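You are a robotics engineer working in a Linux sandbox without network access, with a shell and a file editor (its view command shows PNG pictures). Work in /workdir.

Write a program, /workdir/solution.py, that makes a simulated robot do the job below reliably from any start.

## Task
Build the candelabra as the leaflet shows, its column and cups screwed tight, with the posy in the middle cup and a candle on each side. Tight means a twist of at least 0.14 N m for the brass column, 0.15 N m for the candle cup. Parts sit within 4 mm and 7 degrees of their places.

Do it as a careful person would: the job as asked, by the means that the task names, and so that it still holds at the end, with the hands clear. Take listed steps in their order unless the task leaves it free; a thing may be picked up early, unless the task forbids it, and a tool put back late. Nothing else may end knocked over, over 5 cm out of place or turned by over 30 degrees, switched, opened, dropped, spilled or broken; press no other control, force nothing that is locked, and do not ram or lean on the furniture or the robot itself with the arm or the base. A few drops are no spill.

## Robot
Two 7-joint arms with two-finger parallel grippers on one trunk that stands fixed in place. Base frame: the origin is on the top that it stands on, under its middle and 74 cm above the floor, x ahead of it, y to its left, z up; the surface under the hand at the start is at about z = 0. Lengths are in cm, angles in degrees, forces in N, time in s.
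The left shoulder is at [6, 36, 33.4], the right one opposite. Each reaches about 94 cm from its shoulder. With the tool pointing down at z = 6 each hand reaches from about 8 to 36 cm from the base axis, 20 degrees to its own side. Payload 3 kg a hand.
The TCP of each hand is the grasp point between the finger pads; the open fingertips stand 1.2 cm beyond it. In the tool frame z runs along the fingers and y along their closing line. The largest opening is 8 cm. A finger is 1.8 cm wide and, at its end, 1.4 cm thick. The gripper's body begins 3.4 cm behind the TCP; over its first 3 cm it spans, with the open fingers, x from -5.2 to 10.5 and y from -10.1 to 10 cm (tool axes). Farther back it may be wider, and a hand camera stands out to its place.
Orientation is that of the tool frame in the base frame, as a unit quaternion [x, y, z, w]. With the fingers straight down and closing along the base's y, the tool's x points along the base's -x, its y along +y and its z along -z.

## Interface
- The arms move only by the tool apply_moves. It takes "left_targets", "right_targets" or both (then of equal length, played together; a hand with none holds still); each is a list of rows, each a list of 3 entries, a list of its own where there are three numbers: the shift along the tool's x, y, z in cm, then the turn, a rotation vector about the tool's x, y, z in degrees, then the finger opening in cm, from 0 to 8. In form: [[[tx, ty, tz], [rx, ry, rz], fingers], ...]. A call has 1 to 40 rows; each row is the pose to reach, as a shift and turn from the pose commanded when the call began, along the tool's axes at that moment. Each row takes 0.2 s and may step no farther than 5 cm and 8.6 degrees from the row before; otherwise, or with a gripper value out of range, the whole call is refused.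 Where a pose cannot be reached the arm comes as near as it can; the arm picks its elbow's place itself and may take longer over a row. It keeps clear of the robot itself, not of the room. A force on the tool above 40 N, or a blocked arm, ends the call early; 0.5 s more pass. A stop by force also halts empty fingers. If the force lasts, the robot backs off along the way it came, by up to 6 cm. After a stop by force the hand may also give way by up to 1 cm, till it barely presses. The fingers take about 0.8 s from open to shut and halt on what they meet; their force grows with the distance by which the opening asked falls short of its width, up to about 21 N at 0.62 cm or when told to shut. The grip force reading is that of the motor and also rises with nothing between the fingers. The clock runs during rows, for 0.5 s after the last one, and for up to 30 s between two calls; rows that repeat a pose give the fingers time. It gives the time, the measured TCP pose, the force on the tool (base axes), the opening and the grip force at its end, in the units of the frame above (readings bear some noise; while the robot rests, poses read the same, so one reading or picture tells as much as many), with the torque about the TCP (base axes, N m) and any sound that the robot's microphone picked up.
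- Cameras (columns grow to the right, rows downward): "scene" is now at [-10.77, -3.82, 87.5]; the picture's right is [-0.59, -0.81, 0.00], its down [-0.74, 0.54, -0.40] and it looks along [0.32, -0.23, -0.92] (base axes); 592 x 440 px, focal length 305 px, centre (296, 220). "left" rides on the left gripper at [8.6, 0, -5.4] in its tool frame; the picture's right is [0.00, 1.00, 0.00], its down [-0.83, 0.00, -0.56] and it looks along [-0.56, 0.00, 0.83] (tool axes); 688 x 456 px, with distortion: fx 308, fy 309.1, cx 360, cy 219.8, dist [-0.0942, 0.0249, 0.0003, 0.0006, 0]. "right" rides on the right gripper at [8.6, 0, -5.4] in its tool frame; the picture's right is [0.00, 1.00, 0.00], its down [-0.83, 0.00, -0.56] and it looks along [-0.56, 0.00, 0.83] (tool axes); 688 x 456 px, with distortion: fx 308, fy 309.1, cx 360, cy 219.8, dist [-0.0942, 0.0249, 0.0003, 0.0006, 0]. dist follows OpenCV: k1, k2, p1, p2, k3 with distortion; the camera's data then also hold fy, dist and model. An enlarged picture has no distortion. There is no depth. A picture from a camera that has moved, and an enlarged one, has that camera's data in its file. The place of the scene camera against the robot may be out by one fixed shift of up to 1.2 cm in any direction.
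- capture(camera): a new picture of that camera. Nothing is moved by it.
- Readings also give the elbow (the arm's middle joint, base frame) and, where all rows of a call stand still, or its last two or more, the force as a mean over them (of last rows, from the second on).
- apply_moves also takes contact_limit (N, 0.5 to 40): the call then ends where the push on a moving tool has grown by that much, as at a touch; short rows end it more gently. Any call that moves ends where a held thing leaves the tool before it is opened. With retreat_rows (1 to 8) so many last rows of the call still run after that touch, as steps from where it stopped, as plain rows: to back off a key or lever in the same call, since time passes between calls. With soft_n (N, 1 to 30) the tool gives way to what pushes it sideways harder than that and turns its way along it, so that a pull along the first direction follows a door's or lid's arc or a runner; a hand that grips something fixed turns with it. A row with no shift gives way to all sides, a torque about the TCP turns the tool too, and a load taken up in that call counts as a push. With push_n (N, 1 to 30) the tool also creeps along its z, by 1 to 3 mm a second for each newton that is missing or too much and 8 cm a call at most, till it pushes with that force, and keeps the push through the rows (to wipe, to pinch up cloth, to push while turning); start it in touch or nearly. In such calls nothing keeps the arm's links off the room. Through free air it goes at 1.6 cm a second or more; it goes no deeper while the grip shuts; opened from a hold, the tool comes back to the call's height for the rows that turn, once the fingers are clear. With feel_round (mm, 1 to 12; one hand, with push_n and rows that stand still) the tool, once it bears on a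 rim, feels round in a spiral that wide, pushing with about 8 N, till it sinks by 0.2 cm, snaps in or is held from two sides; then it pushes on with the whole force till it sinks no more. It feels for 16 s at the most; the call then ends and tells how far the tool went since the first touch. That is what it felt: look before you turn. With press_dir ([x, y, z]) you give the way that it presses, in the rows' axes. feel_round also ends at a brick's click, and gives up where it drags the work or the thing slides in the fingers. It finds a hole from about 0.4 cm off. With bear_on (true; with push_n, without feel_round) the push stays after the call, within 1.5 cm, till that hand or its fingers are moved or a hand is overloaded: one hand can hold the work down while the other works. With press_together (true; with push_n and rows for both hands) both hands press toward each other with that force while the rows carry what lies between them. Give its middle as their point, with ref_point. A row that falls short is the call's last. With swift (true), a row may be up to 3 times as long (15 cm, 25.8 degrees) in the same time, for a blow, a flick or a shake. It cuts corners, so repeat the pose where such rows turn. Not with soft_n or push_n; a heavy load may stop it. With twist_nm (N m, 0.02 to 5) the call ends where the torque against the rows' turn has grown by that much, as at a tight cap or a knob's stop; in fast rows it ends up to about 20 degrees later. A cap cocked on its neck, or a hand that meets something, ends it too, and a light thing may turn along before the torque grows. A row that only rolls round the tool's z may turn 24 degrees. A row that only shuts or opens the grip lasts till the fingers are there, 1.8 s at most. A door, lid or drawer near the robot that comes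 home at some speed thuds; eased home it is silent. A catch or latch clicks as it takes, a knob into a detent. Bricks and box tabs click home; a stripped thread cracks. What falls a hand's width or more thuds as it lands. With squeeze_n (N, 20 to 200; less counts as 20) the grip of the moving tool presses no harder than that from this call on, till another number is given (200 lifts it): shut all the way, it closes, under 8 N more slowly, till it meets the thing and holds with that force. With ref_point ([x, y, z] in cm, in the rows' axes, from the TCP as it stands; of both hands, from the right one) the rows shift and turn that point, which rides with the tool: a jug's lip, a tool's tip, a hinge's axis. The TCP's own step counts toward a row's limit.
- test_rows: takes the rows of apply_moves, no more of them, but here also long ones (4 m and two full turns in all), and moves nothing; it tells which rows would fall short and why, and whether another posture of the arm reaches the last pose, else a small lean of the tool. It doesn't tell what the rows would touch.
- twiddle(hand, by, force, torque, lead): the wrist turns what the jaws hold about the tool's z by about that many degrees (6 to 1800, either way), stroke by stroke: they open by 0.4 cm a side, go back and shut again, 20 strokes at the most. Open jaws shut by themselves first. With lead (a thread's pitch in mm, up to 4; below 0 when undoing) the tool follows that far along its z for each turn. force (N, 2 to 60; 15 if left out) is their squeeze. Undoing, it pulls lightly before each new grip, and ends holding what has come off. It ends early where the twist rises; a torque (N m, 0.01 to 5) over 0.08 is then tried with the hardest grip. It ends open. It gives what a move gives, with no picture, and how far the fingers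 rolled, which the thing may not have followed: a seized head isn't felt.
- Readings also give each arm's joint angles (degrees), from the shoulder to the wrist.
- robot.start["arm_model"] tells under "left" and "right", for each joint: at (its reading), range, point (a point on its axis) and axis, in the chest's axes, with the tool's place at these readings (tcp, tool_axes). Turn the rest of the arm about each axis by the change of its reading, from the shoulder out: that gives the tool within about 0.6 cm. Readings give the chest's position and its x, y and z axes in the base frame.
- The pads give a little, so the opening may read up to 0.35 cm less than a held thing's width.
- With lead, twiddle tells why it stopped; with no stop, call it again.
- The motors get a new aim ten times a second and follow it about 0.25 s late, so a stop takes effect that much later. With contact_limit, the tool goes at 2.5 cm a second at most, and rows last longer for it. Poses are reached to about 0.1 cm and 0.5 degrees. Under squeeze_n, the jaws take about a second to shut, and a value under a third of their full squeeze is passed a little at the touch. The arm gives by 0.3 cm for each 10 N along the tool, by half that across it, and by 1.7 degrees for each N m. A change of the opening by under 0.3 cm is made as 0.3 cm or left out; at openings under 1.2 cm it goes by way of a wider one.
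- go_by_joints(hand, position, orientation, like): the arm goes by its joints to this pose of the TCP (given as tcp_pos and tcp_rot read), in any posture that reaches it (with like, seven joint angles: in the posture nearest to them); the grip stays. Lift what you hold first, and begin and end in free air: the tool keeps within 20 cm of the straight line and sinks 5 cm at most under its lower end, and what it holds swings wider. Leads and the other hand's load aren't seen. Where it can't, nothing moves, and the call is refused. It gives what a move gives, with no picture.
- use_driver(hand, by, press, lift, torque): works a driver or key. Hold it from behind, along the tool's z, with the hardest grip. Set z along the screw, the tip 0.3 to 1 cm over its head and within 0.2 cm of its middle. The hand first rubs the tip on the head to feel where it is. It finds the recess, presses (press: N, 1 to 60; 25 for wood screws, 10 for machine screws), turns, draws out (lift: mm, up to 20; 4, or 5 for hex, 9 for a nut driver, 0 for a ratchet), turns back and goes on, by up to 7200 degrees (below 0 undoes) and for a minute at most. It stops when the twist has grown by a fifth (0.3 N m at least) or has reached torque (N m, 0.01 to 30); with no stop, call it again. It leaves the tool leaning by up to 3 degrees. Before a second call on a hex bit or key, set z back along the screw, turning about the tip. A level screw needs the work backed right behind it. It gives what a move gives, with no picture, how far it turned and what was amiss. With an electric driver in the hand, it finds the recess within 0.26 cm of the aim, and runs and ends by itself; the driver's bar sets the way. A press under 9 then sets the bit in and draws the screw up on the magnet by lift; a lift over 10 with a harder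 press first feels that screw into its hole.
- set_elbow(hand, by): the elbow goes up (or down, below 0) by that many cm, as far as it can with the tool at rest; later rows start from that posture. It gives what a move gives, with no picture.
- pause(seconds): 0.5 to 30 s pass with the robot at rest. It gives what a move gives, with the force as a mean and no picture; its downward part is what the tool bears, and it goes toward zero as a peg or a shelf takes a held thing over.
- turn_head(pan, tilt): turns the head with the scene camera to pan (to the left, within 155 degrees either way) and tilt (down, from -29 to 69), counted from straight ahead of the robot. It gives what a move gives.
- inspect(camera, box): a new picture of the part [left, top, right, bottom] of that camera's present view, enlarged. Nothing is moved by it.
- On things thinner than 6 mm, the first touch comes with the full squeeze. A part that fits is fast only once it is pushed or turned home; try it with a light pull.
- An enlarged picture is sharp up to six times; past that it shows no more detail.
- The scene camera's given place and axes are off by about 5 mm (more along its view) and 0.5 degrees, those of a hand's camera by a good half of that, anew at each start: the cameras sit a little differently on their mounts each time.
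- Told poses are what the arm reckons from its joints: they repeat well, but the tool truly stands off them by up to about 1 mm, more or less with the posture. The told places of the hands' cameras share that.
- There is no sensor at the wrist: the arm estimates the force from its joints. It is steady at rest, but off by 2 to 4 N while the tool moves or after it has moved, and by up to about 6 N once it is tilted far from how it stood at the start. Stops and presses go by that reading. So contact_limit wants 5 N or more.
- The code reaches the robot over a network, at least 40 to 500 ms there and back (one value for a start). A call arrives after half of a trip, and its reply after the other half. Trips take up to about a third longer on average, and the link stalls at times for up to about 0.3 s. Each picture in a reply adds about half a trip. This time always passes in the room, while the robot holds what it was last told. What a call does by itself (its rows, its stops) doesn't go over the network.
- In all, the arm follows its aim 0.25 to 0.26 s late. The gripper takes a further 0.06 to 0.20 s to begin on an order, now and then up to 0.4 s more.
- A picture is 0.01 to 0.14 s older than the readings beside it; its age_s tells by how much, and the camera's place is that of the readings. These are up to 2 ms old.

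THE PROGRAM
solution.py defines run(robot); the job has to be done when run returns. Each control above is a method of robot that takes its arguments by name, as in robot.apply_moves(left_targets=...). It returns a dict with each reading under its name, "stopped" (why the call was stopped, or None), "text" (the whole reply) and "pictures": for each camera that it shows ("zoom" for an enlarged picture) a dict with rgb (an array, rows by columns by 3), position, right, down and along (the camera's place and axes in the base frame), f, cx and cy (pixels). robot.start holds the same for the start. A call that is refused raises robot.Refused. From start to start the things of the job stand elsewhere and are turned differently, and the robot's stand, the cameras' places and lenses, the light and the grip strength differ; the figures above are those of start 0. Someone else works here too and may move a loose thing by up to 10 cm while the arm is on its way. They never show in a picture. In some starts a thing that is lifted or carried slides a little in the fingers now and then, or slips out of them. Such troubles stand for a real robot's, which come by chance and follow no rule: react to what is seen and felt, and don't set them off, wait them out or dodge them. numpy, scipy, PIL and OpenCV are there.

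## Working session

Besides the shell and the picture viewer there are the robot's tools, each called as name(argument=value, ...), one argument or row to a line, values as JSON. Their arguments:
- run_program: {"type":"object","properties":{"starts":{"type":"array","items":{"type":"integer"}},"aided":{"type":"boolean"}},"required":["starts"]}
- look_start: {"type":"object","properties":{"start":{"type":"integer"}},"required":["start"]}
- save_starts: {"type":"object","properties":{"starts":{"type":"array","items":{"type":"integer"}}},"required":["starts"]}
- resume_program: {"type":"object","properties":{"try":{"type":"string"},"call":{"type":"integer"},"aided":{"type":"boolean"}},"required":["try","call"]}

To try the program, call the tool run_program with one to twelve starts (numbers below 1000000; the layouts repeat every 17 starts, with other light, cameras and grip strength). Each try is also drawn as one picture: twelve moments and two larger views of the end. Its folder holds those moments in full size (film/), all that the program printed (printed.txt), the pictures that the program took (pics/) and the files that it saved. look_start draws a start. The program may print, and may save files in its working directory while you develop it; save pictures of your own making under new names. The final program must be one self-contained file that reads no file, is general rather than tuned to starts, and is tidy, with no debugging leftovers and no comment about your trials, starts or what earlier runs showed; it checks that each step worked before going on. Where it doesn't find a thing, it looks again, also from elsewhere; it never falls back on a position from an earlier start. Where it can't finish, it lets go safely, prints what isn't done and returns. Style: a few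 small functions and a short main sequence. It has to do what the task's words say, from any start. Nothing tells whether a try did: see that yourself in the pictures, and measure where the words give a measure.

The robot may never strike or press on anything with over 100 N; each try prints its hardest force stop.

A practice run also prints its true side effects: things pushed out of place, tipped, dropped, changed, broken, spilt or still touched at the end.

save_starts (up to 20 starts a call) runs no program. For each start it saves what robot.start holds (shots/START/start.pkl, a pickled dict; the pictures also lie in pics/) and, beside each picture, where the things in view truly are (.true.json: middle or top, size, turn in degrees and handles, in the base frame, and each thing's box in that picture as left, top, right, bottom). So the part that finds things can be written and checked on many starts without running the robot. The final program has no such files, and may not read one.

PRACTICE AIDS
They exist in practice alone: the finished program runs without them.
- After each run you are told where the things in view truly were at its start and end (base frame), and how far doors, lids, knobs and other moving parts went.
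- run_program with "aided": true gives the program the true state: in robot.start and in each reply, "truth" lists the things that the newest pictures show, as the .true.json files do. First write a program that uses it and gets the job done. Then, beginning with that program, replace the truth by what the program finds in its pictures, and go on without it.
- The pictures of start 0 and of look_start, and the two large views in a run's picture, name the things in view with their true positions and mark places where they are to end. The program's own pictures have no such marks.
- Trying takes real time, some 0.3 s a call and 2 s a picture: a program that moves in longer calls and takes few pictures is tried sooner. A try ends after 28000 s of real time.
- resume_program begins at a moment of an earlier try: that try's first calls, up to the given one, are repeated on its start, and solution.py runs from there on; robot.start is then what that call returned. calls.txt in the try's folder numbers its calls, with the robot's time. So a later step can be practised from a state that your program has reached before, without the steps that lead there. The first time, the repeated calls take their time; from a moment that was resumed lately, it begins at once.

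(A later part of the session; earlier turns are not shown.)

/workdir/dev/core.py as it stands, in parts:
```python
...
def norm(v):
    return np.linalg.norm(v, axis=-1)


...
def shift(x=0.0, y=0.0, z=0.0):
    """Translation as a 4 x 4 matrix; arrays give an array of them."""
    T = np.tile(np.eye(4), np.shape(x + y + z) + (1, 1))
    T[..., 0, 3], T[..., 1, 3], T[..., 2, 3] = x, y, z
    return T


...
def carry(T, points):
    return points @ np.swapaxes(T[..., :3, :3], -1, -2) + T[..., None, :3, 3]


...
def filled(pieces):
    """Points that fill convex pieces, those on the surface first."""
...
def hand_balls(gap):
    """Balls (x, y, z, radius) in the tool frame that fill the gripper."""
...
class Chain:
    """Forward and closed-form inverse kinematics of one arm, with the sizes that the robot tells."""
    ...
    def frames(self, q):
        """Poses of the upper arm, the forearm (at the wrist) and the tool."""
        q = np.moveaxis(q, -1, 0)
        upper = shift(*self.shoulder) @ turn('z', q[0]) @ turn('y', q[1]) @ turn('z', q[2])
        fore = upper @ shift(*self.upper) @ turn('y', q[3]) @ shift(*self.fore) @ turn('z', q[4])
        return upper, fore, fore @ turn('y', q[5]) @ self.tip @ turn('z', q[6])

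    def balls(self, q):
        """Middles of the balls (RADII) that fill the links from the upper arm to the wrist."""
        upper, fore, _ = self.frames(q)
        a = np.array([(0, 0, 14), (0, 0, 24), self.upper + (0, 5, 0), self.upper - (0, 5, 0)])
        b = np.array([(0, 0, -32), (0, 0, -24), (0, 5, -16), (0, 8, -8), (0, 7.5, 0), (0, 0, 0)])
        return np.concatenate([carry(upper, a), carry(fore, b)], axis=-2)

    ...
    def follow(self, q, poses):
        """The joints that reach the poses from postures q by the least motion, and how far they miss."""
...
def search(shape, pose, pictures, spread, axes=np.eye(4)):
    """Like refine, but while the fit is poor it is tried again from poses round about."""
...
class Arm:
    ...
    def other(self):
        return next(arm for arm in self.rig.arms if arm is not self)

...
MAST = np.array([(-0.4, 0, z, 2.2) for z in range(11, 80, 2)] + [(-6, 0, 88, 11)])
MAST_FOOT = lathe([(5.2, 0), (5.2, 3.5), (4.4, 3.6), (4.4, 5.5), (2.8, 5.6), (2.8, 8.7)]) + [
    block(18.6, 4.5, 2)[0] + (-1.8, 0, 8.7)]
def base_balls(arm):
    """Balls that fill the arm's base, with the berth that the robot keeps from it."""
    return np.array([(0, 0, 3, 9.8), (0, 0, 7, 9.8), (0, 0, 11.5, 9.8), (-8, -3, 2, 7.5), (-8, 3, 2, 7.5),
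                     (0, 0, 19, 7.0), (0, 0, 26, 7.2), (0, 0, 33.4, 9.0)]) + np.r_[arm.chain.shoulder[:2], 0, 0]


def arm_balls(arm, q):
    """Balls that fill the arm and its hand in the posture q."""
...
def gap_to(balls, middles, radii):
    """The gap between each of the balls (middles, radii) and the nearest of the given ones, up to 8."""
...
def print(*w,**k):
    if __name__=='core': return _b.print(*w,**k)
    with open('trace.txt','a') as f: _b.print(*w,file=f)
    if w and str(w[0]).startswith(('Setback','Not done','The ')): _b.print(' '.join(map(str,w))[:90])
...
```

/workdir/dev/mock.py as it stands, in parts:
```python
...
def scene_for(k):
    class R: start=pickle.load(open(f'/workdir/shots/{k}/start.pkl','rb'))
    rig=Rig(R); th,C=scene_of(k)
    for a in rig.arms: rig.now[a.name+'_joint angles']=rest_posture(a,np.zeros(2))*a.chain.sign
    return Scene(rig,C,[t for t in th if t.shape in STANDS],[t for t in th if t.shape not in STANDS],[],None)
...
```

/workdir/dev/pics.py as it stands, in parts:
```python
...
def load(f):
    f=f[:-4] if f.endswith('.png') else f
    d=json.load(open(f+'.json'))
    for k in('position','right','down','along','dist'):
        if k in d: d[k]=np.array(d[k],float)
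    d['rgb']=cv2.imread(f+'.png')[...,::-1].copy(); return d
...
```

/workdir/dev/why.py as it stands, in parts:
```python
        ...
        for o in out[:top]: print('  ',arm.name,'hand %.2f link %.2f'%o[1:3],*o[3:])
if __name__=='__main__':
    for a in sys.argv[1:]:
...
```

```bash
cd /workdir && cat src/k_work.py src/z_main.py
```

```text
# ---------------------------------------------------------------- handling the parts

SUPPORTS = {COLUMN: FOOT, BRANCH: COLUMN, DISH: SEAT_TOP, CUP: DISH, CANDLE: CUP, POSY: CUP}
TIPS = {COLUMN: BOSS, CUP: STUD}  # what a screwed part is aimed at
ENTRIES = {FOOT: 0.0, COLUMN: 0.8, BRANCH: PEG, DISH: 0.95, CUP: 0.7, CANDLE: PEG, POSY: PEG}  # how deep they go on
RUNS = {COLUMN: 0.53, CUP: 0.4}  # how far their threads run
PRESSES = {COLUMN: 0.35, CUP: 0.03}  # pressed down, the foot holds still against the column's twist


def around(thing, margin):
    return np.vstack([thing.cloud + margin, thing.cloud - margin])


def about(pose, degrees):
    """A turn about the upright line through the pose's origin."""
    return shift(*pose[:3, 3]) @ turn('z', degrees) @ shift(*-pose[:3, 3])


def play_of(thing):
    """How far a part of the candelabra may be out: the branch is loose in the column, and so is all that it bears."""
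    return [0.3, 0.3, 0.3, 2, 2, 0] if thing.middle[2] > LEVELS[BRANCH] else [0.3, 0.3, 0.15, 0.3, 0.3, 0]


def sight(arm, thing):
    """The pose of a part of the candelabra from one picture."""
    picture = arm.picture(around(thing, 1.2))
    pose, quality = search(thing.shape, thing.pose, [picture], play_of(thing))
    share = colour_share(Thing(thing.shape, pose), [picture])
    trace('sight', thing.shape, thing.pose, pose, quality, share, [picture])
    if quality < 0.35 or share < 0.4:
        raise Failed(f'the {thing.shape.name} is not in its place')
    return pose


def travel(scene, arm, q):
    """Bring the arm to the posture, once the other one has made room."""
    rest(arm.other, scene.obstacles(), arm.chain.frames(q)[2][:3, 3])
    go(arm, q, scene.obstacles())


def ease_to(arm, pose):
    """Go gently to the pose; tells whether the tool got there."""
    arm.line(pose, pace=0.5, contact_limit=9)
    return norm(between(arm.measured, pose)[:3]) < 0.3


def look_again(arm, thing):
    """The pose of a loose thing, from close by. It may stand on another level, or lie the other way round."""
    picture, dip = arm.picture(around(thing, 1.5)), 1.5 * (thing.shape is POSY)
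    lying, spread = 45 < thing.tilt < 135, [0.3, 0.3, 0.06, dip, dip, 3]
    levels = [0.0] + [z for z in (-0.8, 0.8) if thing.shape in (DISH, CUP) and thing.cloud[:, 2].min() + z > -0.3]
    twins = [shift(z=z) @ about(shift(*thing.middle), way) @ thing.pose for z in levels for way in [0, 180][:1 + lying]]
    fits = [search(thing.shape, pose, [picture], spread) for pose in twins]
    pose, quality = max(fits, key=lambda fit: fit[1] + 0.05 * (fit is fits[0]))
    share = colour_share(Thing(thing.shape, pose), [picture])
    trace('look', thing.shape, thing.pose, pose, quality, share, [picture])
    if quality < 0.35 or share < 0.5:
        raise Failed(f'the {thing.shape.name} is not where it was seen')
    return pose


def take(scene, move):
    """Take the move's thing; tells whether it lay near enough to where the plan had it."""
    arm, thing, plan = move.arm, move.thing, move.take
    travel(scene, arm, plan.joints[2])
    arm.grip(plan.opening)
    before, thing.pose = thing.pose, look_again(arm, thing)
    poses = thing.pose @ inv(before) @ plan.poses
    if norm(between(plan.poses[0], poses[0])[3:]) > 15 or Space(arm, scene.obstacles()).hand_ease(poses).min() < 0:
        return False
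    arm.line(poses[2])
    if ease_to(arm, poses[0]):
        arm.grip(0, squeeze_n=200)
    trace('gap', arm.gap, move.grip.width)
    if not -0.8 < arm.gap - move.grip.width < 0.5:
        arm.grip(plan.opening)
        arm.line(poses[2])
        raise Failed(f'the {thing.shape.name} could not be gripped')
    arm.load, scene.held = Thing(thing.shape, inv(move.grip.pose)), move
    scene.loose.remove(thing)
    if arm.line(poses[3], pace=0.7):
        raise Failed(f'the {thing.shape.name} could not be lifted')
    return True


def see_load(arm):
    """Measure how the load sits in the fingers."""
    held = Thing(arm.load.shape, arm.pose @ arm.load.pose)
    picture = arm.picture(around(held, 1.0), past_load=False)
    pose, quality = search(held.shape, held.pose, [picture], [0.25, 0.02, 0.25, 0.5, 3, 0.5], arm.pose)
    trace('load', held.shape, held.pose, pose, quality, arm.gap, [picture])
    if arm.gap < 0.8:
        raise Failed(f'the {held.shape.name} was lost')
    if quality > 0.4:
        arm.load.pose = inv(arm.pose) @ pose


def best_view(scene, arm, pose, thing):
    """The tool's pose, near the given one, from which the thing shows best past the fingers and their load."""
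    steps = lattice(np.arange(-8, 9, 4.0), np.arange(-8, 9, 4.0))
    poses, space = shift(*steps.T) @ pose, Space(arm, scene.obstacles(), margin=0.3)
    q, miss = arm.chain.follow(np.tile(arm.joints, (len(poses), 1)), poses)
    view = arm.view(arm.lens, pose, arm.load)
    top = thing.cloud[thing.cloud[:, 2] > thing.cloud[:, 2].max() - 2]
    shown = view.shows(view.project(top - np.insert(steps, 2, 0, axis=1)[:, None]), 25).mean(1)
    halfway = space.hand_ease(shift(*steps.T / 2) @ pose)
    free = (np.minimum(space.ease(q), halfway) >= 1) & (miss < 0.1) | (norm(steps) == 0)
    return poses[np.argmax(np.where(free, shown.clip(0, 0.7) - 0.02 * norm(steps), -1))]


def find_place(scene, move):
    """Look, with the part in hand, at what it goes on; gives the pose that the part is to have there."""
    arm, (shape, x) = move.arm, move.step
    place = move.leave.poses[0] @ inv(move.grip.pose)
    if shape is FOOT:
        return place
    support, pictures = scene.place((SUPPORTS[shape], x)), []
    for roll in sorted({ROLLS.get(shape, 0), -ROLLS.get(shape, 0)}):
        arm.line(best_view(scene, arm, about(place, roll) @ move.leave.poses[3], support))
        pictures.append(arm.picture(around(support, 1.3)))
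    pose, quality = search(support.shape, support.pose, pictures, play_of(support))
    trace('support', support.shape, support.pose, pose, quality, 0, pictures)
    if quality < 0.42:
        raise Failed(f'the {support.shape.name} is not where it was seen')
    if shape in TIPS:
        before = pose  # DEV
        pose, quality = refine(TIPS[shape], pose, pictures, [0.07, 0.07, 0.04, 0, 0, 0], reach=0.25)
        trace('tip', (pose - before)[:3, 3], quality)
    top = (pose @ shift(z=TIPS.get(shape, support.shape).height))[:3, 3]
    scene.note(x, top)
    return shift(*top - ENTRIES[shape] * UP - place[:3, 3]) @ place


def lower(arm, place, entry, level):
    """Lower the load to a little under the level above its place; gives how far short of the level it stopped."""
    goal = shift(z=level) @ place @ inv(arm.load.pose)
    clear = entry - level + 0.5
    arm.line(shift(z=max(clear, arm.pose[2, 3] - goal[2, 3] - 1)) @ goal, pace=1.5)
    arm.line(shift(z=clear) @ goal, pace=1.0)
    for _ in range(2):
        arm.line(shift(z=-0.15 if level else -0.3) @ goal, pace=0.1, contact_limit=6)
        short = arm.measured[2, 3] - goal[2, 3]
        trace('lowered', short, arm.reading('wrist_force'), arm.rig.now['stopped'])
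        if short < 0.1:
            break
    return short


def feel_in(arm, place):
    """Feel round for the hole and push the load home; gives how high above the place it ends."""
    arm.play([np.zeros(6)] * 2, push_n=9, feel_round=4, press_dir=(-arm.aim[2, :3]).tolist())
    trace('felt', (arm.measured @ arm.load.pose - place)[:3, 3], arm.rig.now['stopped'])
    return (arm.measured @ arm.load.pose - place)[2, 3]


def slip_on(arm, place):
    """Put the load over its stud or into its socket; tells whether it went home."""
    entry = ENTRIES[arm.load.shape]
    short = lower(arm, place, entry, 0.0)
    if short > 0.35 and entry == PEG:
        short = feel_in(arm, place)
    return short < 0.35


def start_thread(arm, place):
    """Set the load on its stud with a first stroke; tells whether the stud is in it."""
    shape, shares = arm.load.shape, np.linspace(0, 1, 13)[1:]
    run, roll = RUNS[shape], ROLLS[shape]
    if lower(arm, place @ turn('z', roll), ENTRIES[shape], run) > 0.6:
        return False
    arm.through([shift(z=-0.06 * t) @ about(place, -2 * roll * t) @ arm.aim for t in shares])
    seat = shift(z=LEVELS[shape] - LEVELS[SUPPORTS[shape]])
    try:
        home = sight(arm, Thing(SUPPORTS[shape], place @ inv(seat))) @ seat
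    except Failed:
        home = place
    offset = (inv(home) @ arm.pose @ arm.load.pose)[:3, 3]
    trace('on stud', offset, (arm.pose @ arm.load.pose - place)[:3, 3])
    if offset[2] < (run + ENTRIES[shape]) / 2 + 0.03 and norm(offset[:2]) < 0.35:
        return True
    arm.through([about(place, 2 * roll * t) @ arm.aim for t in shares])
    return False


def stroke(arm, grip, part, degrees, **options):
    """Grip the part, turn it clockwise and let go; gives how far it turned and the twist that it took."""
    start = part.pose @ grip.pose
    back = between(arm.aim, start)
    roll = back * [0, 0, 0, 0, 0, 1]
    arm.play([*np.linspace(0, roll, 2 + int(abs(back[5]) / 23.5))[1:], (roll + back) / 2, back])
    arm.grip(0, squeeze_n=28)
    shares = (0.1, 0.3, 0.55, 0.8, 0.95, 1)
    arm.play([(0, 0, PRESSES[part.shape] * min(5 * t, 1), 0, 0, degrees * t) for t in shares], **options)
    turned, wound = between(start, arm.measured)[5], arm.reading('ft_torque')[2]
    force = arm.reading('wrist_force')  # DEV
    arm.grip(grip.width + 0.8)
    trace('stroke', round(turned), 'twist', wound - arm.reading('ft_torque')[2], 'F', force - arm.reading('wrist_force'),
          part.pose[:3, 3], round(part.tilt, 1))
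    return turned, wound - arm.reading('ft_torque')[2]


def screw(arm, grip, part):
    """Screw the part down in long strokes, and in short ones once it resists; tells whether it got tight."""
    whole, total, firm, short = 2 * ROLLS[part.shape], 0.0, 0, False
    for _ in range(45):
        near = total > 950
        turned, twist = stroke(arm, grip, part, 15 if short else whole, **{'twist_nm': 0.27} if near and not short else {})
        total, firm = total + turned, max(firm + (1 if near and twist > 0.18 else -1), 0)
        if firm == 3 or total > 2200:
            break
        short = firm > 0 or near and not short and turned < whole - 5
        part.pose = sight(arm, part)
    return firm == 3


def release(scene, arm, opening):
    arm.grip(opening)
    arm.load = scene.held = None


def let_go(scene, arm, opening):
    """Open the fingers and draw them back."""
    release(scene, arm, opening)
    arm.line(arm.aim @ shift(z=-HOVER), pace=1.5)


def put_down(scene, move):
    """Put the load on the bare top."""
    arm, shape = move.arm, move.thing.shape
    thing = Thing(shape, shift(z=-0.3) @ move.leave.poses[0] @ inv(move.grip.pose))
    see_load(arm)
    if lower(arm, thing.pose, 0.0, 0.0) > 0.8:
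        arm.line(move.leave.poses[3])
        raise Failed(f'the {shape.name} could not be put down')
    let_go(scene, arm, move.leave.opening)
    scene.loose.append(Thing(shape, shift(*thing.middle[:2])) if thing.tilt < 20 else thing)


def steady(scene, arm, cup, plan):
    """Put the fingers loosely round an outer cup, so that the branch can't turn."""
    arm.grip(plan.opening)
    go(arm, plan.joints[2], scene.obstacles())
    poses = shift(*Thing(CUP, sight(arm, cup)).middle - cup.middle) @ plan.poses
    arm.line(poses[2])
    if not ease_to(arm, poses[0]):
        raise Failed('the branch could not be steadied')
    arm.grip(3.15)


def set_on(scene, move):
    """Bring the load to its place, in up to three attempts; gives the place."""
    arm, shape = move.arm, move.step[0]
    for _ in range(3):
        place = find_place(scene, move)
        see_load(arm)
        if (start_thread if shape in RUNS else slip_on)(arm, place):
            return place
        arm.line(shift(z=ENTRIES[shape] + 1) @ arm.aim, pace=0.5)
        arm.line(move.leave.poses[3])
    raise Failed(f'the {shape.name} does not go into its place')


def fit(scene, move):
    """Make the load a part of the candelabra."""
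    arm, step = move.arm, move.step
    if move.leave.steadying:
        steady(scene, arm.other, *move.leave.steadying)
    part = Thing(step[0], set_on(scene, move))
    if part.shape in RUNS:
        release(scene, arm, move.grip.width + 0.8)
        part.pose = shift(z=RUNS[part.shape] / 2) @ part.pose @ turn('z', ROLLS[part.shape])
        part.pose = sight(arm, part)
        scene.slack += (step,)
    scene.built = [*scene.built, step]
    if part.shape in RUNS and screw(arm, move.grip, part):
        scene.slack = scene.slack[:-1]
    let_go(scene, arm, move.leave.opening)
    if move.leave.steadying:
        let_go(scene, arm.other, move.leave.opening)
    scene.note(step[1], sight(arm, part)[:3, 3])


def carry_out(scene, move):
    trace('move', move)
    if scene.held or take(scene, move):
        travel(scene, move.arm, move.leave.joints[3])
        (fit if move.step else put_down)(scene, move)


# ---------------------------------------------------------------- the job

def wake(rig):
    """Raise the hands, calibrate their cameras and bring the arms to rest."""
    for arm in rig.arms:
        arm.line(shift(z=max(42 - arm.aim[2, 3], 0)) @ arm.aim)
        arm.calibrate()
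    for arm in sorted(rig.arms, key=lambda arm: arm.side * arm.aim[1, 3]):
        rest(arm, UNSEEN)


def withdraw(scene):
    """Forget a load that is no longer in the fingers, and bring both arms to rest."""
    for arm in sorted(scene.rig.arms, key=lambda arm: arm.aim[2, 3]):
        if arm.load and arm.gap < 0.8:
            arm.load = scene.held = None
        if not arm.load:
            arm.grip(max(arm.gap, 4))
        if scene.clutter is not None:
            rest(arm, scene.obstacles())


def take_stock(scene, setbacks):
    """Look over the top. As long as nothing is built on the foot, its site is chosen anew if it has moved."""
    before = scene.site
    withdraw(scene)
    survey(scene, 50 - 3 * (setbacks % 3))
    if len(scene.built) == 1 and norm(before[:3, 3] - scene.site[:3, 3]) > 2:
        scene.loose, scene.built = [*scene.loose, scene.place(STEPS[0])], []
    if not scene.built and not (scene.held and scene.held.thing.shape is FOOT):
        choose_site(scene)


def build(scene, known=False):
    """Plan and make one move after another; after each setback and at the end, look over the top anew."""
    setbacks = 0
    for _ in range(45):
        move, built = None, len(scene.built)
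        try:
            if not known or not scene.due:
                take_stock(scene, setbacks)
            if not scene.due:
                return
            known = True
            checkpoint(scene)  # DEV
            move = next_move(scene)
            carry_out(scene, move)
        except Failed as why:
            print('Setback:', why)
            setbacks, known = setbacks + 1, False
            scene.misses += ((move.arm, move.grip),) if move else ()
        if len(scene.built) > built:
            scene.misses = ()
        if setbacks > MOST:
            return


def finish(scene):
    """Put down what is still in a hand, bring the arms to rest and tell what is not done."""
    try:
        if scene.held and scene.held.arm.gap > 0.8:
            carry_out(scene, lay_aside(scene))
        withdraw(scene)
    except Failed as why:
        print('The hands could not be cleared:', why)
    faults = [f'a {shape.name} is not in place' for shape, _ in scene.due]
    faults += [f'a {shape.name} was not felt to get tight' for shape, _ in scene.slack]
    print('Not done: ' + '; '.join(faults) if faults else 'The candelabra is built.')


def run(robot):
    scene = Scene(Rig(robot))
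    wake(scene.rig)
    build(scene)
    finish(scene)
```

```bash
cd /workdir && cat src/b_shapes.py && cat /tmp/probe.py && cat dev/hooks.py dev/mock.py && cat dev/mk.sh build py; nproc; free -m
```

```text
# ---------------------------------------------------------------- the parts' shapes (z up from the underside)

def circle(radius, z, n=40):
    a = np.arange(n) * 2 * np.pi / n
    return np.column_stack([radius * np.cos(a), radius * np.sin(a), np.full(n, z)])


def lathe(profile, x=0.0):
    """Convex pieces of a turned body, from (radius, z) pairs."""
    return [np.vstack([circle(*a), circle(*b)]) + (x, 0, 0) for a, b in zip(profile, profile[1:]) if a[1] != b[1]]


def tube(path, radius):
    """Convex pieces of a bent rod, from (x, z) pairs."""
    ends = np.insert(np.array(path, float), 1, 0, axis=1)
    return [carry(pointing(a, b - a), lathe([(radius, -0.08), (radius, norm(b - a) + 0.08)])[0])
            for a, b in zip(ends, ends[1:])]


def block(length, width, height):
    """The one convex piece of a block."""
    corners = np.array([(-1, -1), (1, -1), (1, 1), (-1, 1)]) * [length / 2, width / 2]
    loop = np.vstack([np.linspace(a, b, 48, endpoint=False) for a, b in zip(corners, np.roll(corners, -1, 0))])
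    return [np.vstack([np.insert(loop, 2, z, axis=1) for z in (0, height)])]


def thinned(points, cell):
    return points[np.unique(np.round(points / cell), axis=0, return_index=True)[1]]


def filled(pieces):
    """Points that fill convex pieces, those on the surface first."""
    loops = [a + (b - a) * t for piece in pieces for a, b in [np.split(piece, 2)]
             for t in np.linspace(0, 1, 2 + int(norm(b[0] - a[0]) / 0.4))]
    inner = [loop.mean(0) + (loop - loop.mean(0)) * t for loop in loops
             for t in np.arange(0, 1, 0.4 / norm(loop - loop.mean(0)).max())]
    return thinned(np.vstack(loops + inner), 0.35)


@dataclass(eq=False)
class Shape:
    name: str
    colour: str
    pieces: list  # convex point sets
    rings: list  # sharp circular edges: (x, radius, z, the way that their face looks along z)
    rests: list  # how it may be found: (tilt, height of what it rests on)
    lying: float = None  # its tilt when it is laid down
    round: bool = True
    blooms: list = ()  # pieces that only take up room

    def __post_init__(self):
        self.body, self.cloud = filled(self.pieces), filled([*self.pieces, *self.blooms])
        self.height = self.cloud[:, 2].max()

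    def rested(self, tilt, level=0.0):
        """Its pose at rest, with its middle over the origin."""
        pose = turn('x', tilt) @ shift(z=-self.height / 2)
        return shift(z=level - carry(pose, self.cloud)[:, 2].min()) @ pose


@dataclass(eq=False)
class Thing:
    shape: Shape
    pose: np.ndarray

    @property
    def cloud(self):
        return carry(self.pose, self.shape.cloud)

    @property
    def middle(self):
        return (self.pose @ shift(z=self.shape.height / 2))[:3, 3]

    @property
    def tilt(self):
        return angle(self.pose[:3, 2], UP)

    @property
    def pieces(self):
        return [carry(self.pose, piece) for piece in [*self.shape.pieces, *self.shape.blooms]]


ARM_X, SEAT_Z, PEG, BOSS_Z, CUP_FLOOR = 8.8, 6.1, 2.1, 2.6, 1.3
BEND = [(0.8, 4.1), (3.1, 4.45), (6.25, 2.9), (8.1, 3.1), (8.7, 3.7), (ARM_X, 5.1)]
SEAT = [(0.55, 5.1), (1.2, 5.87), (1.2, SEAT_Z), (0.3, SEAT_Z), (0.3, 6.93), (0.2, 7.05)]
HUB = [(0.6, 0), (0.8, 0.2), (0.8, PEG), (1.25, PEG), (1.25, 2.6), (0.9, 2.9), (0.9, 5.5)] + SEAT[1:]
STUDS = (0.0, -ARM_X, ARM_X)

BOSS = Shape('boss', 'brass', lathe([(1.5, 2.0), (1.5, BOSS_Z), (0.4, BOSS_Z), (0.4, 3.3), (0.3, 3.4)]),
             [(0, 1.5, BOSS_Z, 1), (0, 0.3, 3.4, 1)], [])
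FOOT = Shape('foot', 'brass', lathe([(5.6, 0), (5.6, 0.72), (5.52, 0.82), (1.5, 2.0)]) + BOSS.pieces,
             [(0, 5.56, 0.8, 1)] + BOSS.rings, [(0, 0)])
COLUMN = Shape('column', 'brass', lathe([(1.5, 0), (1.5, 0.5), (1.05, 1.0), (0.95, 1.4), (1.2, 2.8), (0.95, 4.2),
                                         (1.3, 4.8), (1.3, 7.0)]),
               [(0, 1.3, 7.0, 1), (0, 0.95, 7.0, 1), (0, 1.5, 0, -1)], [(92, 0), (0, 0), (180, 0), (92, 0.8)], 92)
BRANCH = Shape('branch', 'brass', lathe(HUB) + lathe(SEAT, -ARM_X) + lathe(SEAT, ARM_X) + tube(BEND, 0.42)
               + tube([(-x, z) for x, z in BEND], 0.42),
               [(x, r, z, 1) for x in STUDS for r, z in ((1.2, SEAT_Z), (0.2, 7.05))],
               [(0, 0), (0, 0.9), (92, 0)], 92, round=False)
DISH = Shape('dish', 'brass', lathe([(1.2, 0), (2.6, 0.45), (2.6, 1.1)]),
             [(0, 2.6, 1.1, 1), (0, 2.44, 1.1, 1), (0, 0.36, 0.25, 1), (0, 1.2, 0, -1), (0, 0.36, 0, -1)],
             [(0, 1.6), (0, 0), (0, 0.8), (0, 3), (180, 0), (180, 0.8)], 80)
CUP = Shape('cup', 'brass', lathe([(1.1, 0), (1.1, 0.5), (1.45, 1.1), (1.45, 3.4)]),
            [(0, 1.45, 3.4, 1), (0, 1.2, 3.4, 1), (0, 1.1, 0, -1)], [(0, 0), (0, 0.8), (90, 0), (90, 0.8), (180, 0)], 90)
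CANDLE = Shape('candle', 'wax', lathe([(0.9, 0), (1.05, 0.2), (1.05, 10.6), (0.3, 12.0)]), [],
               [(0, 0.8), (0, 0), (90, 0), (90, 0.8)], 90)
POSY = Shape('posy', 'flower', lathe([(0.85, 0), (1.05, 0.25), (1.05, 5.0)]), [], [(78, 0), (0, 0), (0, 0.8)], 78,
             blooms=lathe([(1.0, 5.0), (1.4, 6.0), (2.3, 6.3), (2.45, 7.6), (1.0, 9.4)]))
SEAT_TOP = Shape('seat', 'brass', lathe(SEAT), [(0, 1.2, SEAT_Z, 1), (0, 0.2, 7.05, 1)], [])
STUD = Shape('stud', 'brass', lathe([(0.3, 0.3), (0.3, 0.83), (0.2, 0.95)]), [(0, 0.2, 0.95, 1)], [])  # over a dish
STANDS = [Shape(name, 'wood', block(*size), [], [(0, 0)], round=False) for name, size in (
    ('board', (12.4, 19.6, 0.8)), ('candle block', (6, 19, 3)), ('branch holder', (12, 5.6, 3)))]
KIT = [FOOT, BRANCH, DISH, DISH, DISH, COLUMN, CUP, CUP, CUP, CANDLE, CANDLE, POSY]

def run(robot):
    import sys,time,pickle; sys.path.insert(0,'/workdir/dev')
    rig=Rig(robot); t0=time.time()
    tp=np.array([t['centre'] for t in robot.start['truth'] if 'foot' in t['name']]+[[0,0,0]])[0]
    rnd=np.random.default_rng(int(abs(tp[0]*1000+tp[1]*10))+int(time.time()*1000)%1000)
    for arm in rig.arms: arm.line(shift(z=max(42-arm.aim[2,3],0))@arm.aim)
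    for arm in sorted(rig.arms,key=lambda a:a.side*a.aim[1,3]): rest(arm,UNSEEN)
    for arm in rig.arms: arm.grip(4)
    top=lattice(np.arange(-10,70,1.5),np.arange(-90,90,1.5),[0.])
    h=np.where(top[:,0]>40,28,np.where((top[:,0]>14)&(top[:,1]>28),19,np.where(top[:,0]>12,14,np.where((top[:,0]>0)&(abs(top[:,1])<70),5,0))))
    O=np.vstack([top+np.outer(h*s,UP) for s in (.3,.6,.8,1)]+[FIXTURES[len(filled(MAST_FOOT)):]])
    log=[]
    def ok(sp,q):
        T=sp.chain.frames(q)[2]; m=carry(T,sp.balls[:,:3])
        return (sp.room(m,sp.balls[:,3]).min(-1)>1)&(sp.room(sp.chain.balls(q)[:,4:],Chain.RADII[4:]).min(-1)>1.5)
    def tests(arm):
        p=arm.aim[:3,3]
        for d in (-p*[1,1,0],(arm.chain.shoulder-p)*[1,1,.3*rnd.random()],(arm.other.chain.shoulder-p)*[1,1,0],[0,0,-1]):
            d=unit(unit(d)+rnd.normal(0,.25,3)); poses=shift(*np.outer(np.arange(1,29)*.4,d).T)@arm.aim
            r=rig.call('test_rows',**arm.rows([between(arm.aim,x) for x in poses]))
            log.append(dict(kind='test',arm=arm.name,q=arm.joints,other=arm.other.joints,aim=arm.aim,d=d,text=r['text'],gap=arm.gap))
    n=0
    while time.time()-t0<720:
        arm=rig.arms[(n//14+int(tp[0]*10))%2]; n+=1
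        try: rest(arm.other,O)
        except Failed: pass
        sp=Space(arm,O)
        for _ in range(200):
            mast=rnd.random()<.55; c=np.zeros(3) if mast else arm.chain.shoulder*[1,1,0]
            r=rnd.uniform(8,20) if mast else rnd.uniform(15,27); az=rnd.uniform(0,6.283)
            T=shift(*(c+[r*np.cos(az),r*np.sin(az),rnd.uniform(6,20)]))@tool_down(rnd.uniform(0,360),rnd.uniform(-70,90)*(rnd.random()<.7))@turn('x',rnd.normal(0,10))
            if sp.hand_ease(T[None])[0]<.8: continue
            _,Q=arm.chain.solve(T[None],8.)
            if not len(Q): continue
            cost=sp.strain(Q)+3/np.clip(sp.link_ease(Q),.3,5)+rnd.normal(0,.7,len(Q))+.004*abs(Q-arm.joints).sum(1)+9*~ok(sp,Q)
            goal=Q[cost.argmin()]
            way=np.linspace(arm.joints,goal,40)
            if ok(sp,way[2:]).all() and sp.ease(way).min()>-.7: break
        else:
            try: rest(arm,O)
            except Failed: pass
            continue
        count=math.ceil((abs(goal-arm.joints)/[45,35,45,45,50,50,85]).max())
        for q in np.linspace(arm.joints,goal,count+1)[1:]:
            e=dict(kind='hop',arm=arm.name,q=arm.joints,goal=q,other=arm.other.joints,gap=arm.gap,t=rig.now['t']); log.append(e)
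            try: e['text']=arm.swing(q); e['refused']=False
            except Failed as why:
                e['refused']=str(why)
                try: arm.through(arm.chain.frames(np.linspace(arm.joints,q,40))[2][1:]); e['text']=rig.now['text'][:400]
                except Failed as why: e['text']=str(why)
            e['end']=arm.joints; e['dt']=rig.now['t']-e['t']
            if norm(between(arm.measured,arm.chain.frames(q)[2])[:3])>1.5: break
        tests(arm)
        pickle.dump(log,open('probe.pkl','wb'))
    _b.print(len(log))
# development hooks; pasted after the sources in dev/core.py
import pickle as _pk, time as _time
np.set_printoptions(precision=2,suppress=True,linewidth=170)
MOST=5
import builtins as _b,os as _os
def print(*w,**k):
    if __name__=='core': return _b.print(*w,**k)
    with open('trace.txt','a') as f: _b.print(*w,file=f)
    if w and str(w[0]).startswith(('Setback','Not done','The ')): _b.print(' '.join(map(str,w))[:90])
_S=dict(t=0,n=0,rig=None,truth=None,cp=0)
def log_call(control,arguments,reply):
    _S['t']=reply.get('t',_S['t']); _S['n']+=1
    if reply.get('truth') is not None and control in('capture','inspect'): _S['truth']=reply['truth']
    for l in reply['text'].split('\n'):
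        if 'sound' in l or 'heard' in l or 'short' in l: print('      >>',control,l[:200])
_N={'foot':'candelabra foot','branch':'candelabra branch','seat':'candelabra branch','dish':'drip dish','candle':'short dinner candle','posy':'taped posy','column':'brass column','cup':'candle cup'}
def _draw(pic,shape,pose):
    im=pic.rgb[...,::-1].astype(np.uint8).copy(); im[pic.covered>0]=im[pic.covered>0]*.6
    p,n=edges_of(shape,pose,pic)
    for u in pic.project(p): cv2.circle(im,tuple(int(v) for v in u*16),20,(255,0,255),-1,cv2.LINE_AA,4)
    return im
def _g(g): return 'lean %.0f z%.1f'%(np.degrees(np.arctan2(g.pose[2,0],-g.pose[2,2])),g.pads[2,3])
def trace(*w):
    head='[%5.0f]'%_S['t']
    if len(w)==7 and isinstance(w[1],Shape):
        tag,shape,before,pose,q,extra,pics=w
        th=Thing(shape,pose); d=th.middle-Thing(shape,before).middle
        tr=[np.array(t['centre']) for t in _S['truth'] or [] if t['name']==_N.get(shape.name) and shape.name!='seat']
        e=min((th.middle-c for c in tr),key=norm) if tr else None
        name='f%04d_%s_%s.jpg'%(_S['t'],tag,shape.name)
        quiet=tag=='sight' and q>.5 and _S.get('last')=='stroke'
        if quiet: return
        cv2.imwrite(name,np.hstack([_draw(p,shape,pose) for p in pics]))
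        print(head,' ',tag,shape.name,th.middle,'moved',d,'%.1fdeg'%angle(before[:3,2],pose[:3,2]),'q %.2f x %.2f'%(q,extra),'' if e is None else 'err %s'%e)
    elif w[0]=='move':
        _S['last']='move'; m=w[1]; print(head,'MOVE',m.thing.shape.name,m.thing.middle.round(1),m.arm.name,_g(m.grip),'->',m.step[1] if m.step else ('station',m.leave.poses[0][:3,3].round(1)),'cost %.1f'%m.cost,'cpu %.0f'%_time.process_time())
    else: _S['last']=w[0]; print(head,' ',*[round(float(x),2) if isinstance(x,float) else x for x in w])
_SH={s.name:s for s in KIT+STANDS}
def checkpoint(scene):
    if scene.clutter is None or scene.held: return
    f=lambda L:[(t.shape.name,t.pose) for t in L]
    _pk.dump(dict(t=_S['t'],clutter=scene.clutter,stands=f(scene.stands),loose=f(scene.loose),built=[STEPS.index(s) for s in scene.built],site=scene.site,
        arms=[(a.mount,a.cast,a.aim,a.opening,{k:v for k,v in a.lens.items()}) for a in scene.rig.arms]),open('state_%07.1f.pkl'%_S['t'],'wb'))
def restored(robot,path):
    d=_pk.load(open(path,'rb')); robot.start.setdefault('pictures',{})
    for n,a in zip(('left','right'),d['arms']): robot.start['pictures'].setdefault(n,a[4])
    rig=Rig(robot)
    for a,s in zip(rig.arms,d['arms']): a.mount,a.cast,a.aim,a.opening,a.lens=s
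    f=lambda L:[Thing(_SH[n],p) for n,p in L]
    return Scene(rig,d['clutter'],f(d['stands']),f(d['loose']),[STEPS[i] for i in d['built']],d['site'])
def dump_survey(pictures):
    _pk.dump([dict(rgb=cv2.imencode('.png',p.rgb.astype(np.uint8))[1],covered=np.packbits(p.covered>0),pose=p.pose,f=p.focal,c=p.middle,dist=p.dist,
        cast=(np.log(cv2.GaussianBlur(p.rgb,(0,0),.6)[0,0]+6)@[1,-1,0]-p.red[0,0],np.log(cv2.GaussianBlur(p.rgb,(0,0),.6)[0,0]+6)@[0,1,-1]-p.yellow[0,0])) for p in pictures],open('survey_%04d.pkl'%_S['t'],'wb'))
def load_survey(path):
    out=[]
    for d in _pk.load(open(path,'rb')):
        p=Picture(dict(rgb=cv2.imdecode(d['rgb'],1),f=d['f'][0],fy=d['f'][1],cx=d['c'][0],cy=d['c'][1],dist=d['dist']),d['pose'],d['cast'])
        p.covered=np.unpackbits(d['covered'])[:p.covered.size].reshape(p.covered.shape); out.append(p)
    return out
_trace=trace
def trace(*w):
    _trace(*[x.split(';')[0].replace('stopped in ','').replace('the force on the tool changed by as much as was asked','touch')[:140] if isinstance(x,str) else x for x in w])
Shape.__repr__=lambda s:s.name
from svs import *
import time,sys
def scene_for(k):
    class R: start=pickle.load(open(f'/workdir/shots/{k}/start.pkl','rb'))
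    rig=Rig(R); th,C=scene_of(k)
    for a in rig.arms: rig.now[a.name+'_joint angles']=rest_posture(a,np.zeros(2))*a.chain.sign
    return Scene(rig,C,[t for t in th if t.shape in STANDS],[t for t in th if t.shape not in STANDS],[],None)
def gname(g): 
    return '(lean %.0f z%.1f)'%(np.degrees(np.arctan2(g.pose[2,0],-g.pose[2,2])),g.pose[2,3])
import json,glob
from PIL import Image
from core import _draw as overlay
def pic_of(run,n,i):
    "picture n of a run, taken by arm i, with the calibrated mount"
    d=pickle.load(open(sorted(glob.glob(f'/workdir/runs/{run}/state_*'))[0],'rb')); f=glob.glob(f'/workdir/runs/{run}/pics/{n:03d}_*.json')[0]
    j=json.load(open(f)); j['rgb']=np.array(Image.open(f[:-4]+'png'))[...,:3]
    C=np.eye(4); C[:3,:3]=np.array([j['right'],j['down'],j['along']]).T; C[:3,3]=j['position']
    return Picture(j,C@inv(MOUNT)@d['arms'][i][0],d['arms'][i][1])
def state_of(run,t):
    f=min(glob.glob(f'/workdir/runs/{run}/state_*'),key=lambda f:abs(float(f.split('state_')[1][:-4])-t))
    k=int(run.split('start')[1])%17
    class R: start=pickle.load(open(f'/workdir/shots/{k}/start.pkl','rb'))
    sc=restored(R,f)
    for a in sc.rig.arms: sc.rig.now[a.name+'_joint angles']=rest_posture(a,np.zeros(2))*a.chain.sign
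    return sc
def crop(im,u,r,s):
    x,y=map(int,u); return cv2.resize(im[max(y-r,0):y+r,max(x-r,0):x+r],(2*r*s,2*r*s),interpolation=cv2.INTER_CUBIC)
#!/bin/bash
# solution.py = dev build (self-contained, with traces); optional extra file appended
cd /workdir; ./build; cat dev/core.py $1 > solution.py
#!/bin/bash
cd /workdir; cat src/*.py dev/hooks.py > dev/core.py
#!/bin/bash
cd /workdir; PYTHONPATH=$PYTHONPATH:/workdir/dev:/workdir exec python3 "$@"
2
               total        used        free      shared  buff/cache   available
Mem:            3984         358        3586          13         272        3626
Swap:              0           0           0
```

```bash
cd /workdir && dev/mk.sh && cat > /tmp/pa.py <<'E'
from mock import *
import re,collections
L=[]
for f in sorted(glob.glob('/workdir/runs/036_start*/probe.pkl')):
    k=int(f.split('start')[1].split('/')[0])
    for e in pickle.load(open(f,'rb')): e['k']=k; L.append(e)
H=[e for e in L if e['kind']=='hop']; T=[e for e in L if e['kind']=='test']
if __name__=='__main__':
    print(len(H),len(T),sorted({e['k'] for e in L}))
    n=lambda s:re.sub(r'[-\d.]+','#',str(s))
    for s,c in collections.Counter(n(e['refused']) for e in H).most_common(12): print(c,s[:300])
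    print()
    for s,c in collections.Counter(n(e['text'])[:200] for e in H if not e['refused']).most_common(12): print(c,s[:300])
    print()
    C=collections.Counter()
    for e in T:
        for l in set(re.split(r'[\n;]',n(e['text']))): C[l.strip()[:220]]+=1
    for s,c in C.most_common(25): print(c,s)
E
./py /tmp/pa.py
```

```text
2008 2844 [2, 3, 6, 7, 9, 12, 13, 19, 20, 22, 23, 25]
1709 False
299 go_by_joints was refused: it found no way there; nothing moved

1703 None
3 stopped (right hand): the arm was blocked (arm near the robot's body); the commanded pose is now the measured one
2 stopped (left hand): the arm was blocked (arm near the robot's body); the commanded pose is now the measured one
1 stopped (right hand): the force on the tool passed its limit at # N (the readings are from after the stop); the commanded pose is now the measured one

1921 short by # cm and # degrees
923 every row is in reach
842 no clear posture reaches the last pose from here)
734 it does with the tool turned by [#, #, #] degrees about the base axes)
734 no clear posture reaches the last pose from here
345 another posture of the arm reaches the last pose)
181 right hand would fall short: row #, #, #, #, #, #, #, #, #, #, #, #, #, #, #, #, #, #, #, #, #, #, #, #, #, #, #, # (row #: the arm would meet the robot's body
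174 left hand would fall short: row #, #, #, #, #, #, #, #, #, #, #, #, #, #, #, #, #, #, #, #, #, #, #, #, #, #, #, # (row #: the arm would meet the robot's body
51 left hand would fall short: row #, #, #, #, #, #, #, #, #, #, #, #, #, #, #, #, #, #, #, #, #, #, #, #, #, #, # (row #: the arm would meet the robot's body
46 right hand would fall short: row #, #, #, #, #, #, #, #, #, #, #, #, #, #, #, #, #, #, #, #, #, #, #, #, #, #, # (row #: the arm would meet the robot's body
41 left hand would fall short: row #, #, #, #, #, #, #, #, #, #, #, #, #, #, #, #, #, #, #, # (row #: the arm would meet the robot's body
39 left hand would fall short: row #, #, #, #, #, #, #, #, #, #, #, #, #, #, #, #, #, #, #, #, #, #, #, #, # (row #: the arm would meet the robot's body
36 right hand would fall short: row #, #, #, #, #, #, #, #, #, #, #, #, #, #, #, #, #, #, #, #, #, #, #, # (row #: the arm would meet the robot's body
36 left hand would fall short: row #, #, #, #, #, #, #, #, #, #, #, #, #, #, #, #, #, #, #, #, #, #, #, #, #, # (row #: the arm would meet the robot's body
35 right hand would fall short: row #, #, #, #, #, #, #, #, #, #, #, #, #, #, # (row #: the arm would meet the robot's body
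34 left hand would fall short: row #, #, #, #, #, #, #, #, #, #, # (row #: the arm would meet the robot's body
33 left hand would fall short: row #, #, #, #, #, #, #, #, #, #, #, #, #, #, #, #, #, #, #, #, # (row #: the arm would meet the robot's body
33 right hand would fall short: row #, #, #, #, #, #, #, #, #, #, #, #, #, #, #, #, #, #, #, # (row #: the arm would meet the robot's body
32 left hand would fall short: row #, #, #, #, #, #, #, #, #, #, #, #, #, #, #, #, #, # (row #: the arm would meet the robot's body
31 left hand would fall short: row #, #, #, #, #, #, #, #, #, #, #, #, #, #, #, #, #, #, #, #, #, # (row #: the arm would meet the robot's body
31 right hand would fall short: row #, #, #, #, #, #, #, #, #, #, #, #, #, #, #, #, #, #, #, #, # (row #: the arm would meet the robot's body
30 left hand would fall short: row #, #, #, #, #, #, #, #, #, #, #, #, #, #, #, #, #, #, #, #, #, #, #, # (row #: the arm would meet the robot's body
30 right hand would fall short: row #, #, #, #, #, #, #, #, #, #, #, #, # (row #: the arm would meet the robot's body
30 right hand would fall short: row #, #, #, #, #, #, #, #, # (row #: the arm would meet the robot's body
29 right hand would fall short: row #, #, #, #, #, #, #, #, #, #, #, #, #, #, #, #, #, #, #, #, #, # (row #: the arm would meet the robot's body
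```

```bash
cd /workdir && cat > /tmp/pb.py <<'E'
import sys; sys.path.insert(0,'/tmp')
from pa import *
SC={k:scene_for(k%17) for k in {e['k'] for e in L}}
def arm_of(e): return SC[e['k']].rig.arms[e['arm']=='right']
R=[]
C=collections.Counter()
for e in T:
    m=re.search(r'\(row (\d+): ([^;]*)',e['text'])
    e['row']=int(m.group(1)) if m else 29; e['why']=re.sub(r'[-\d.]+','#',m.group(2)) if m else 'ok'
    C[e['why']]+=1
    a=arm_of(e)
print(C.most_common())
for name in('left','right'):
  for k in SC:
    E=[e for e in T if e['arm']==name and e['k']==k]
    if not E: continue
    a=arm_of(E[0]); q=np.array([e['q'] for e in E]); Q=[q]
    for r in range(1,29):
        q=a.chain.follow(q,np.array([shift(*e['d']*.4*r)@e['aim'] for e in E]))[0]; Q.append(q)
    for e,x in zip(E,np.stack(Q,1)): e['Q']=x
pickle.dump((H,T),open('/tmp/probe_all.pkl','wb'))
print(np.bincount([e['row'] for e in T if 'body' in e['why']]))
print([e['text'] for e in T if 'body' in e['why'] and e['row']==20][0][-300:])
print(SC[2].rig.arms[0].chain.shoulder,SC[2].rig.arms[0].chain.low,SC[2].rig.arms[0].chain.high,SC[2].rig.arms[0].chain.upper,SC[2].rig.arms[0].chain.fore,SC[2].rig.arms[0].chain.tip[:3,3])
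E
./py /tmp/pb.py
```

```text
[("the arm would meet the robot's body", 1665), ('ok', 923), ('joint #, # at its end (# is at the shoulder)', 192), ('joint # at its end (# is at the shoulder)', 60), ('joint #, #, # at its end (# is at the shoulder)', 4)]
[  0 357 100  62  71  67  44  61  65  76  54  55  56  47  57  39  52  40  46  39  43  34  33  33  24  31  25  37  17]
left hand would fall short: row 20, 21, 22, 23, 24, 25, 26, 27, 28 (row 20: the arm would meet the robot's body; short by 0.6 cm and 0.0 degrees; no clear posture reaches the last pose from here; it does with the tool turned by [-2.0, -11.0, -10.0] degrees about the base axes)
[ 5.99 35.99 33.4 ] [-164.  -99. -164.    6. -164.  -33. -119.] [164.  99. 164. 174. 164. 179. 209.] [ 8.25  0.   31.6 ] [-8.25  0.   38.4 ] [-8.8  0.  20.7]
```

```bash
cd /workdir && cat > /tmp/pc.py <<'E'
from mock import *
import re,collections
H,T=pickle.load(open('/tmp/probe_all.pkl','rb'))
SC={k:scene_for(k%17) for k in {e['k'] for e in T}}
def arm_of(e): return SC[e['k']].rig.arms[e['arm']=='right']
FT=cKDTree(filled(MAST_FOOT))
def pairs(a,q,other,gap):
    "q (n,7) -> dict name->(n,)"
    hb=hand_balls(gap); U,F,Tl=a.chain.frames(q); h=carry(Tl,hb[:,:3]); l=a.chain.balls(q)
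    mine={'fing':(h[:,:20],hb[:20,3]),'palm':(h[:,20:34],hb[20:34,3]),'fit':(h[:,34:41],hb[34:41,3]),'wrist':(h[:,41:],hb[41:,3]),'fore':(l[:,5:],Chain.RADII[5:]),'up':(l[:,:5],Chain.RADII[:5])}
    base=base_balls(a)-(0,0,0,.9); out={}
    a.rig.now[a.other.name+'_finger_gap']=gap
    for n,(m,r) in mine.items():
        out[n,'mast']=gap_to(MAST,m,r).min(-1); out[n,'mfoot']=(FT.query(m)[0]-r).min(-1)
        out[n,'other']=gap_to(arm_balls(a.other,other),m,r).min(-1)
        if n!='up':
            out[n,'base']=gap_to(base[:5],m,r).min(-1); out[n,'neck']=gap_to(base[5:7],m,r).min(-1);out[n,'shball']=gap_to(base[7:],m,r).min(-1)
        if n not in('up','fore'):
            out[n,'upper']=(norm(m[:,:,None]-l[:,None,:2])-r[:,None]-Chain.RADII[:2]).min((1,2))
    return out
if __name__=='__main__':
    D=collections.defaultdict(list); OK=collections.defaultdict(list)
    for e in T:
        a=arm_of(e)
        if 'body' in e['why'] and e['row']>3:
            s=float(re.search(r'short by ([\d.]+)',e['text']).group(1)); r=max(e['row']-s/.4,0); i=int(r); q=e['Q'][i]+(r-i)*(e['Q'][min(i+1,28)]-e['Q'][i])
            p=pairs(a,q[None],e['other'],e['gap']); k=min(p,key=lambda k:p[k][0]); D[k].append(p[k][0])
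        if e['row']>6:
            p=pairs(a,e['Q'][:e['row']-3],e['other'],e['gap'])
            for k in p: OK[k].append(p[k].min())
    for k in sorted(D,key=lambda k:-len(D[k])): print(k,len(D[k]),np.percentile(D[k],[0,10,25,50,75,90,100]).round(1),' ok low',np.percentile(OK[k],[0,1,3]).round(1))
E
./py /tmp/pc.py
```

```text
('palm', 'base') 227 [-0.1  0.7  1.4  2.8  4.3  5.6  6.8]  ok low [0.2 1.3 2. ]
('palm', 'mast') 116 [-2.4 -0.3  0.4  1.2  2.1  3.3  4.9]  ok low [-1.8  0.8  1.4]
('fing', 'base') 111 [-0.1  0.8  1.7  3.4  4.7  5.3  6.3]  ok low [0.6 1.8 2.9]
('fit', 'base') 96 [-0.4  0.8  1.7  2.7  4.4  4.9  6. ]  ok low [0.2 1.8 2.7]
('fing', 'mfoot') 78 [-1.1 -0.8 -0.6  0.3  1.7  3.   5.1]  ok low [-1.2 -1.  -0.6]
('fit', 'mast') 75 [-2.9 -0.6 -0.   1.1  1.9  3.3  4.9]  ok low [-3.   0.6  1.8]
('fore', 'shball') 63 [0.3 0.5 1.2 2.1 2.7 4.7 6.4]  ok low [-0.3  0.4  1. ]
('fore', 'mast') 60 [-3.1 -2.5  0.3  1.9  2.8  3.4  5.8]  ok low [-5.  -0.9  1.3]
('palm', 'mfoot') 59 [-2.6 -2.2 -1.9 -0.8  0.5  2.8  4.7]  ok low [-2.7 -2.1 -0.7]
('wrist', 'shball') 53 [0.3 0.9 1.8 3.1 5.4 6.4 6.5]  ok low [-0.   1.4  3.2]
('palm', 'neck') 51 [-0.6 -0.1  0.7  2.7  4.   5.9  6.7]  ok low [0.7 2.3 3.4]
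('fing', 'mast') 34 [-0.1  0.7  1.1  2.1  8.   8.   8. ]  ok low [0.6 1.6 2.7]
('up', 'mast') 30 [-3.9 -2.  -1.2  0.5  1.6  4.1  6.9]  ok low [-4.6 -0.1  2.5]
('fit', 'neck') 20 [-1.7  1.6  2.   2.5  2.9  4.7  6.5]  ok low [-0.6  2.8  3.8]
('wrist', 'mast') 19 [-2.4 -1.2  0.4  1.3  1.6  2.2  4.4]  ok low [-2.1  1.8  3.3]
('fit', 'mfoot') 18 [-1.5 -1.1 -0.3  0.2  1.   1.9  3.6]  ok low [-2.1 -0.7  0.9]
('fit', 'shball') 12 [-0.9  0.7  0.8  1.3  4.3  5.4  5.6]  ok low [0.4 3.3 5.3]
('wrist', 'base') 8 [2.  2.3 2.5 3.2 3.5 3.7 3.8]  ok low [2.7 5.7 7.4]
('palm', 'shball') 6 [3.8 4.4 5.1 6.2 7.  7.1 7.3]  ok low [2.2 4.4 5.6]
('fing', 'neck') 5 [0.1 0.4 0.8 1.  1.9 2.  2.1]  ok low [1.3 3.7 5.4]
('fore', 'base') 4 [-3.6 -2.2  0.   2.4  3.7  3.9  4. ]  ok low [-1.5  4.5  6.9]
('wrist', 'mfoot') 1 [0.4 0.4 0.4 0.4 0.4 0.4 0.4]  ok low [-1.8  2.5  4.2]
```

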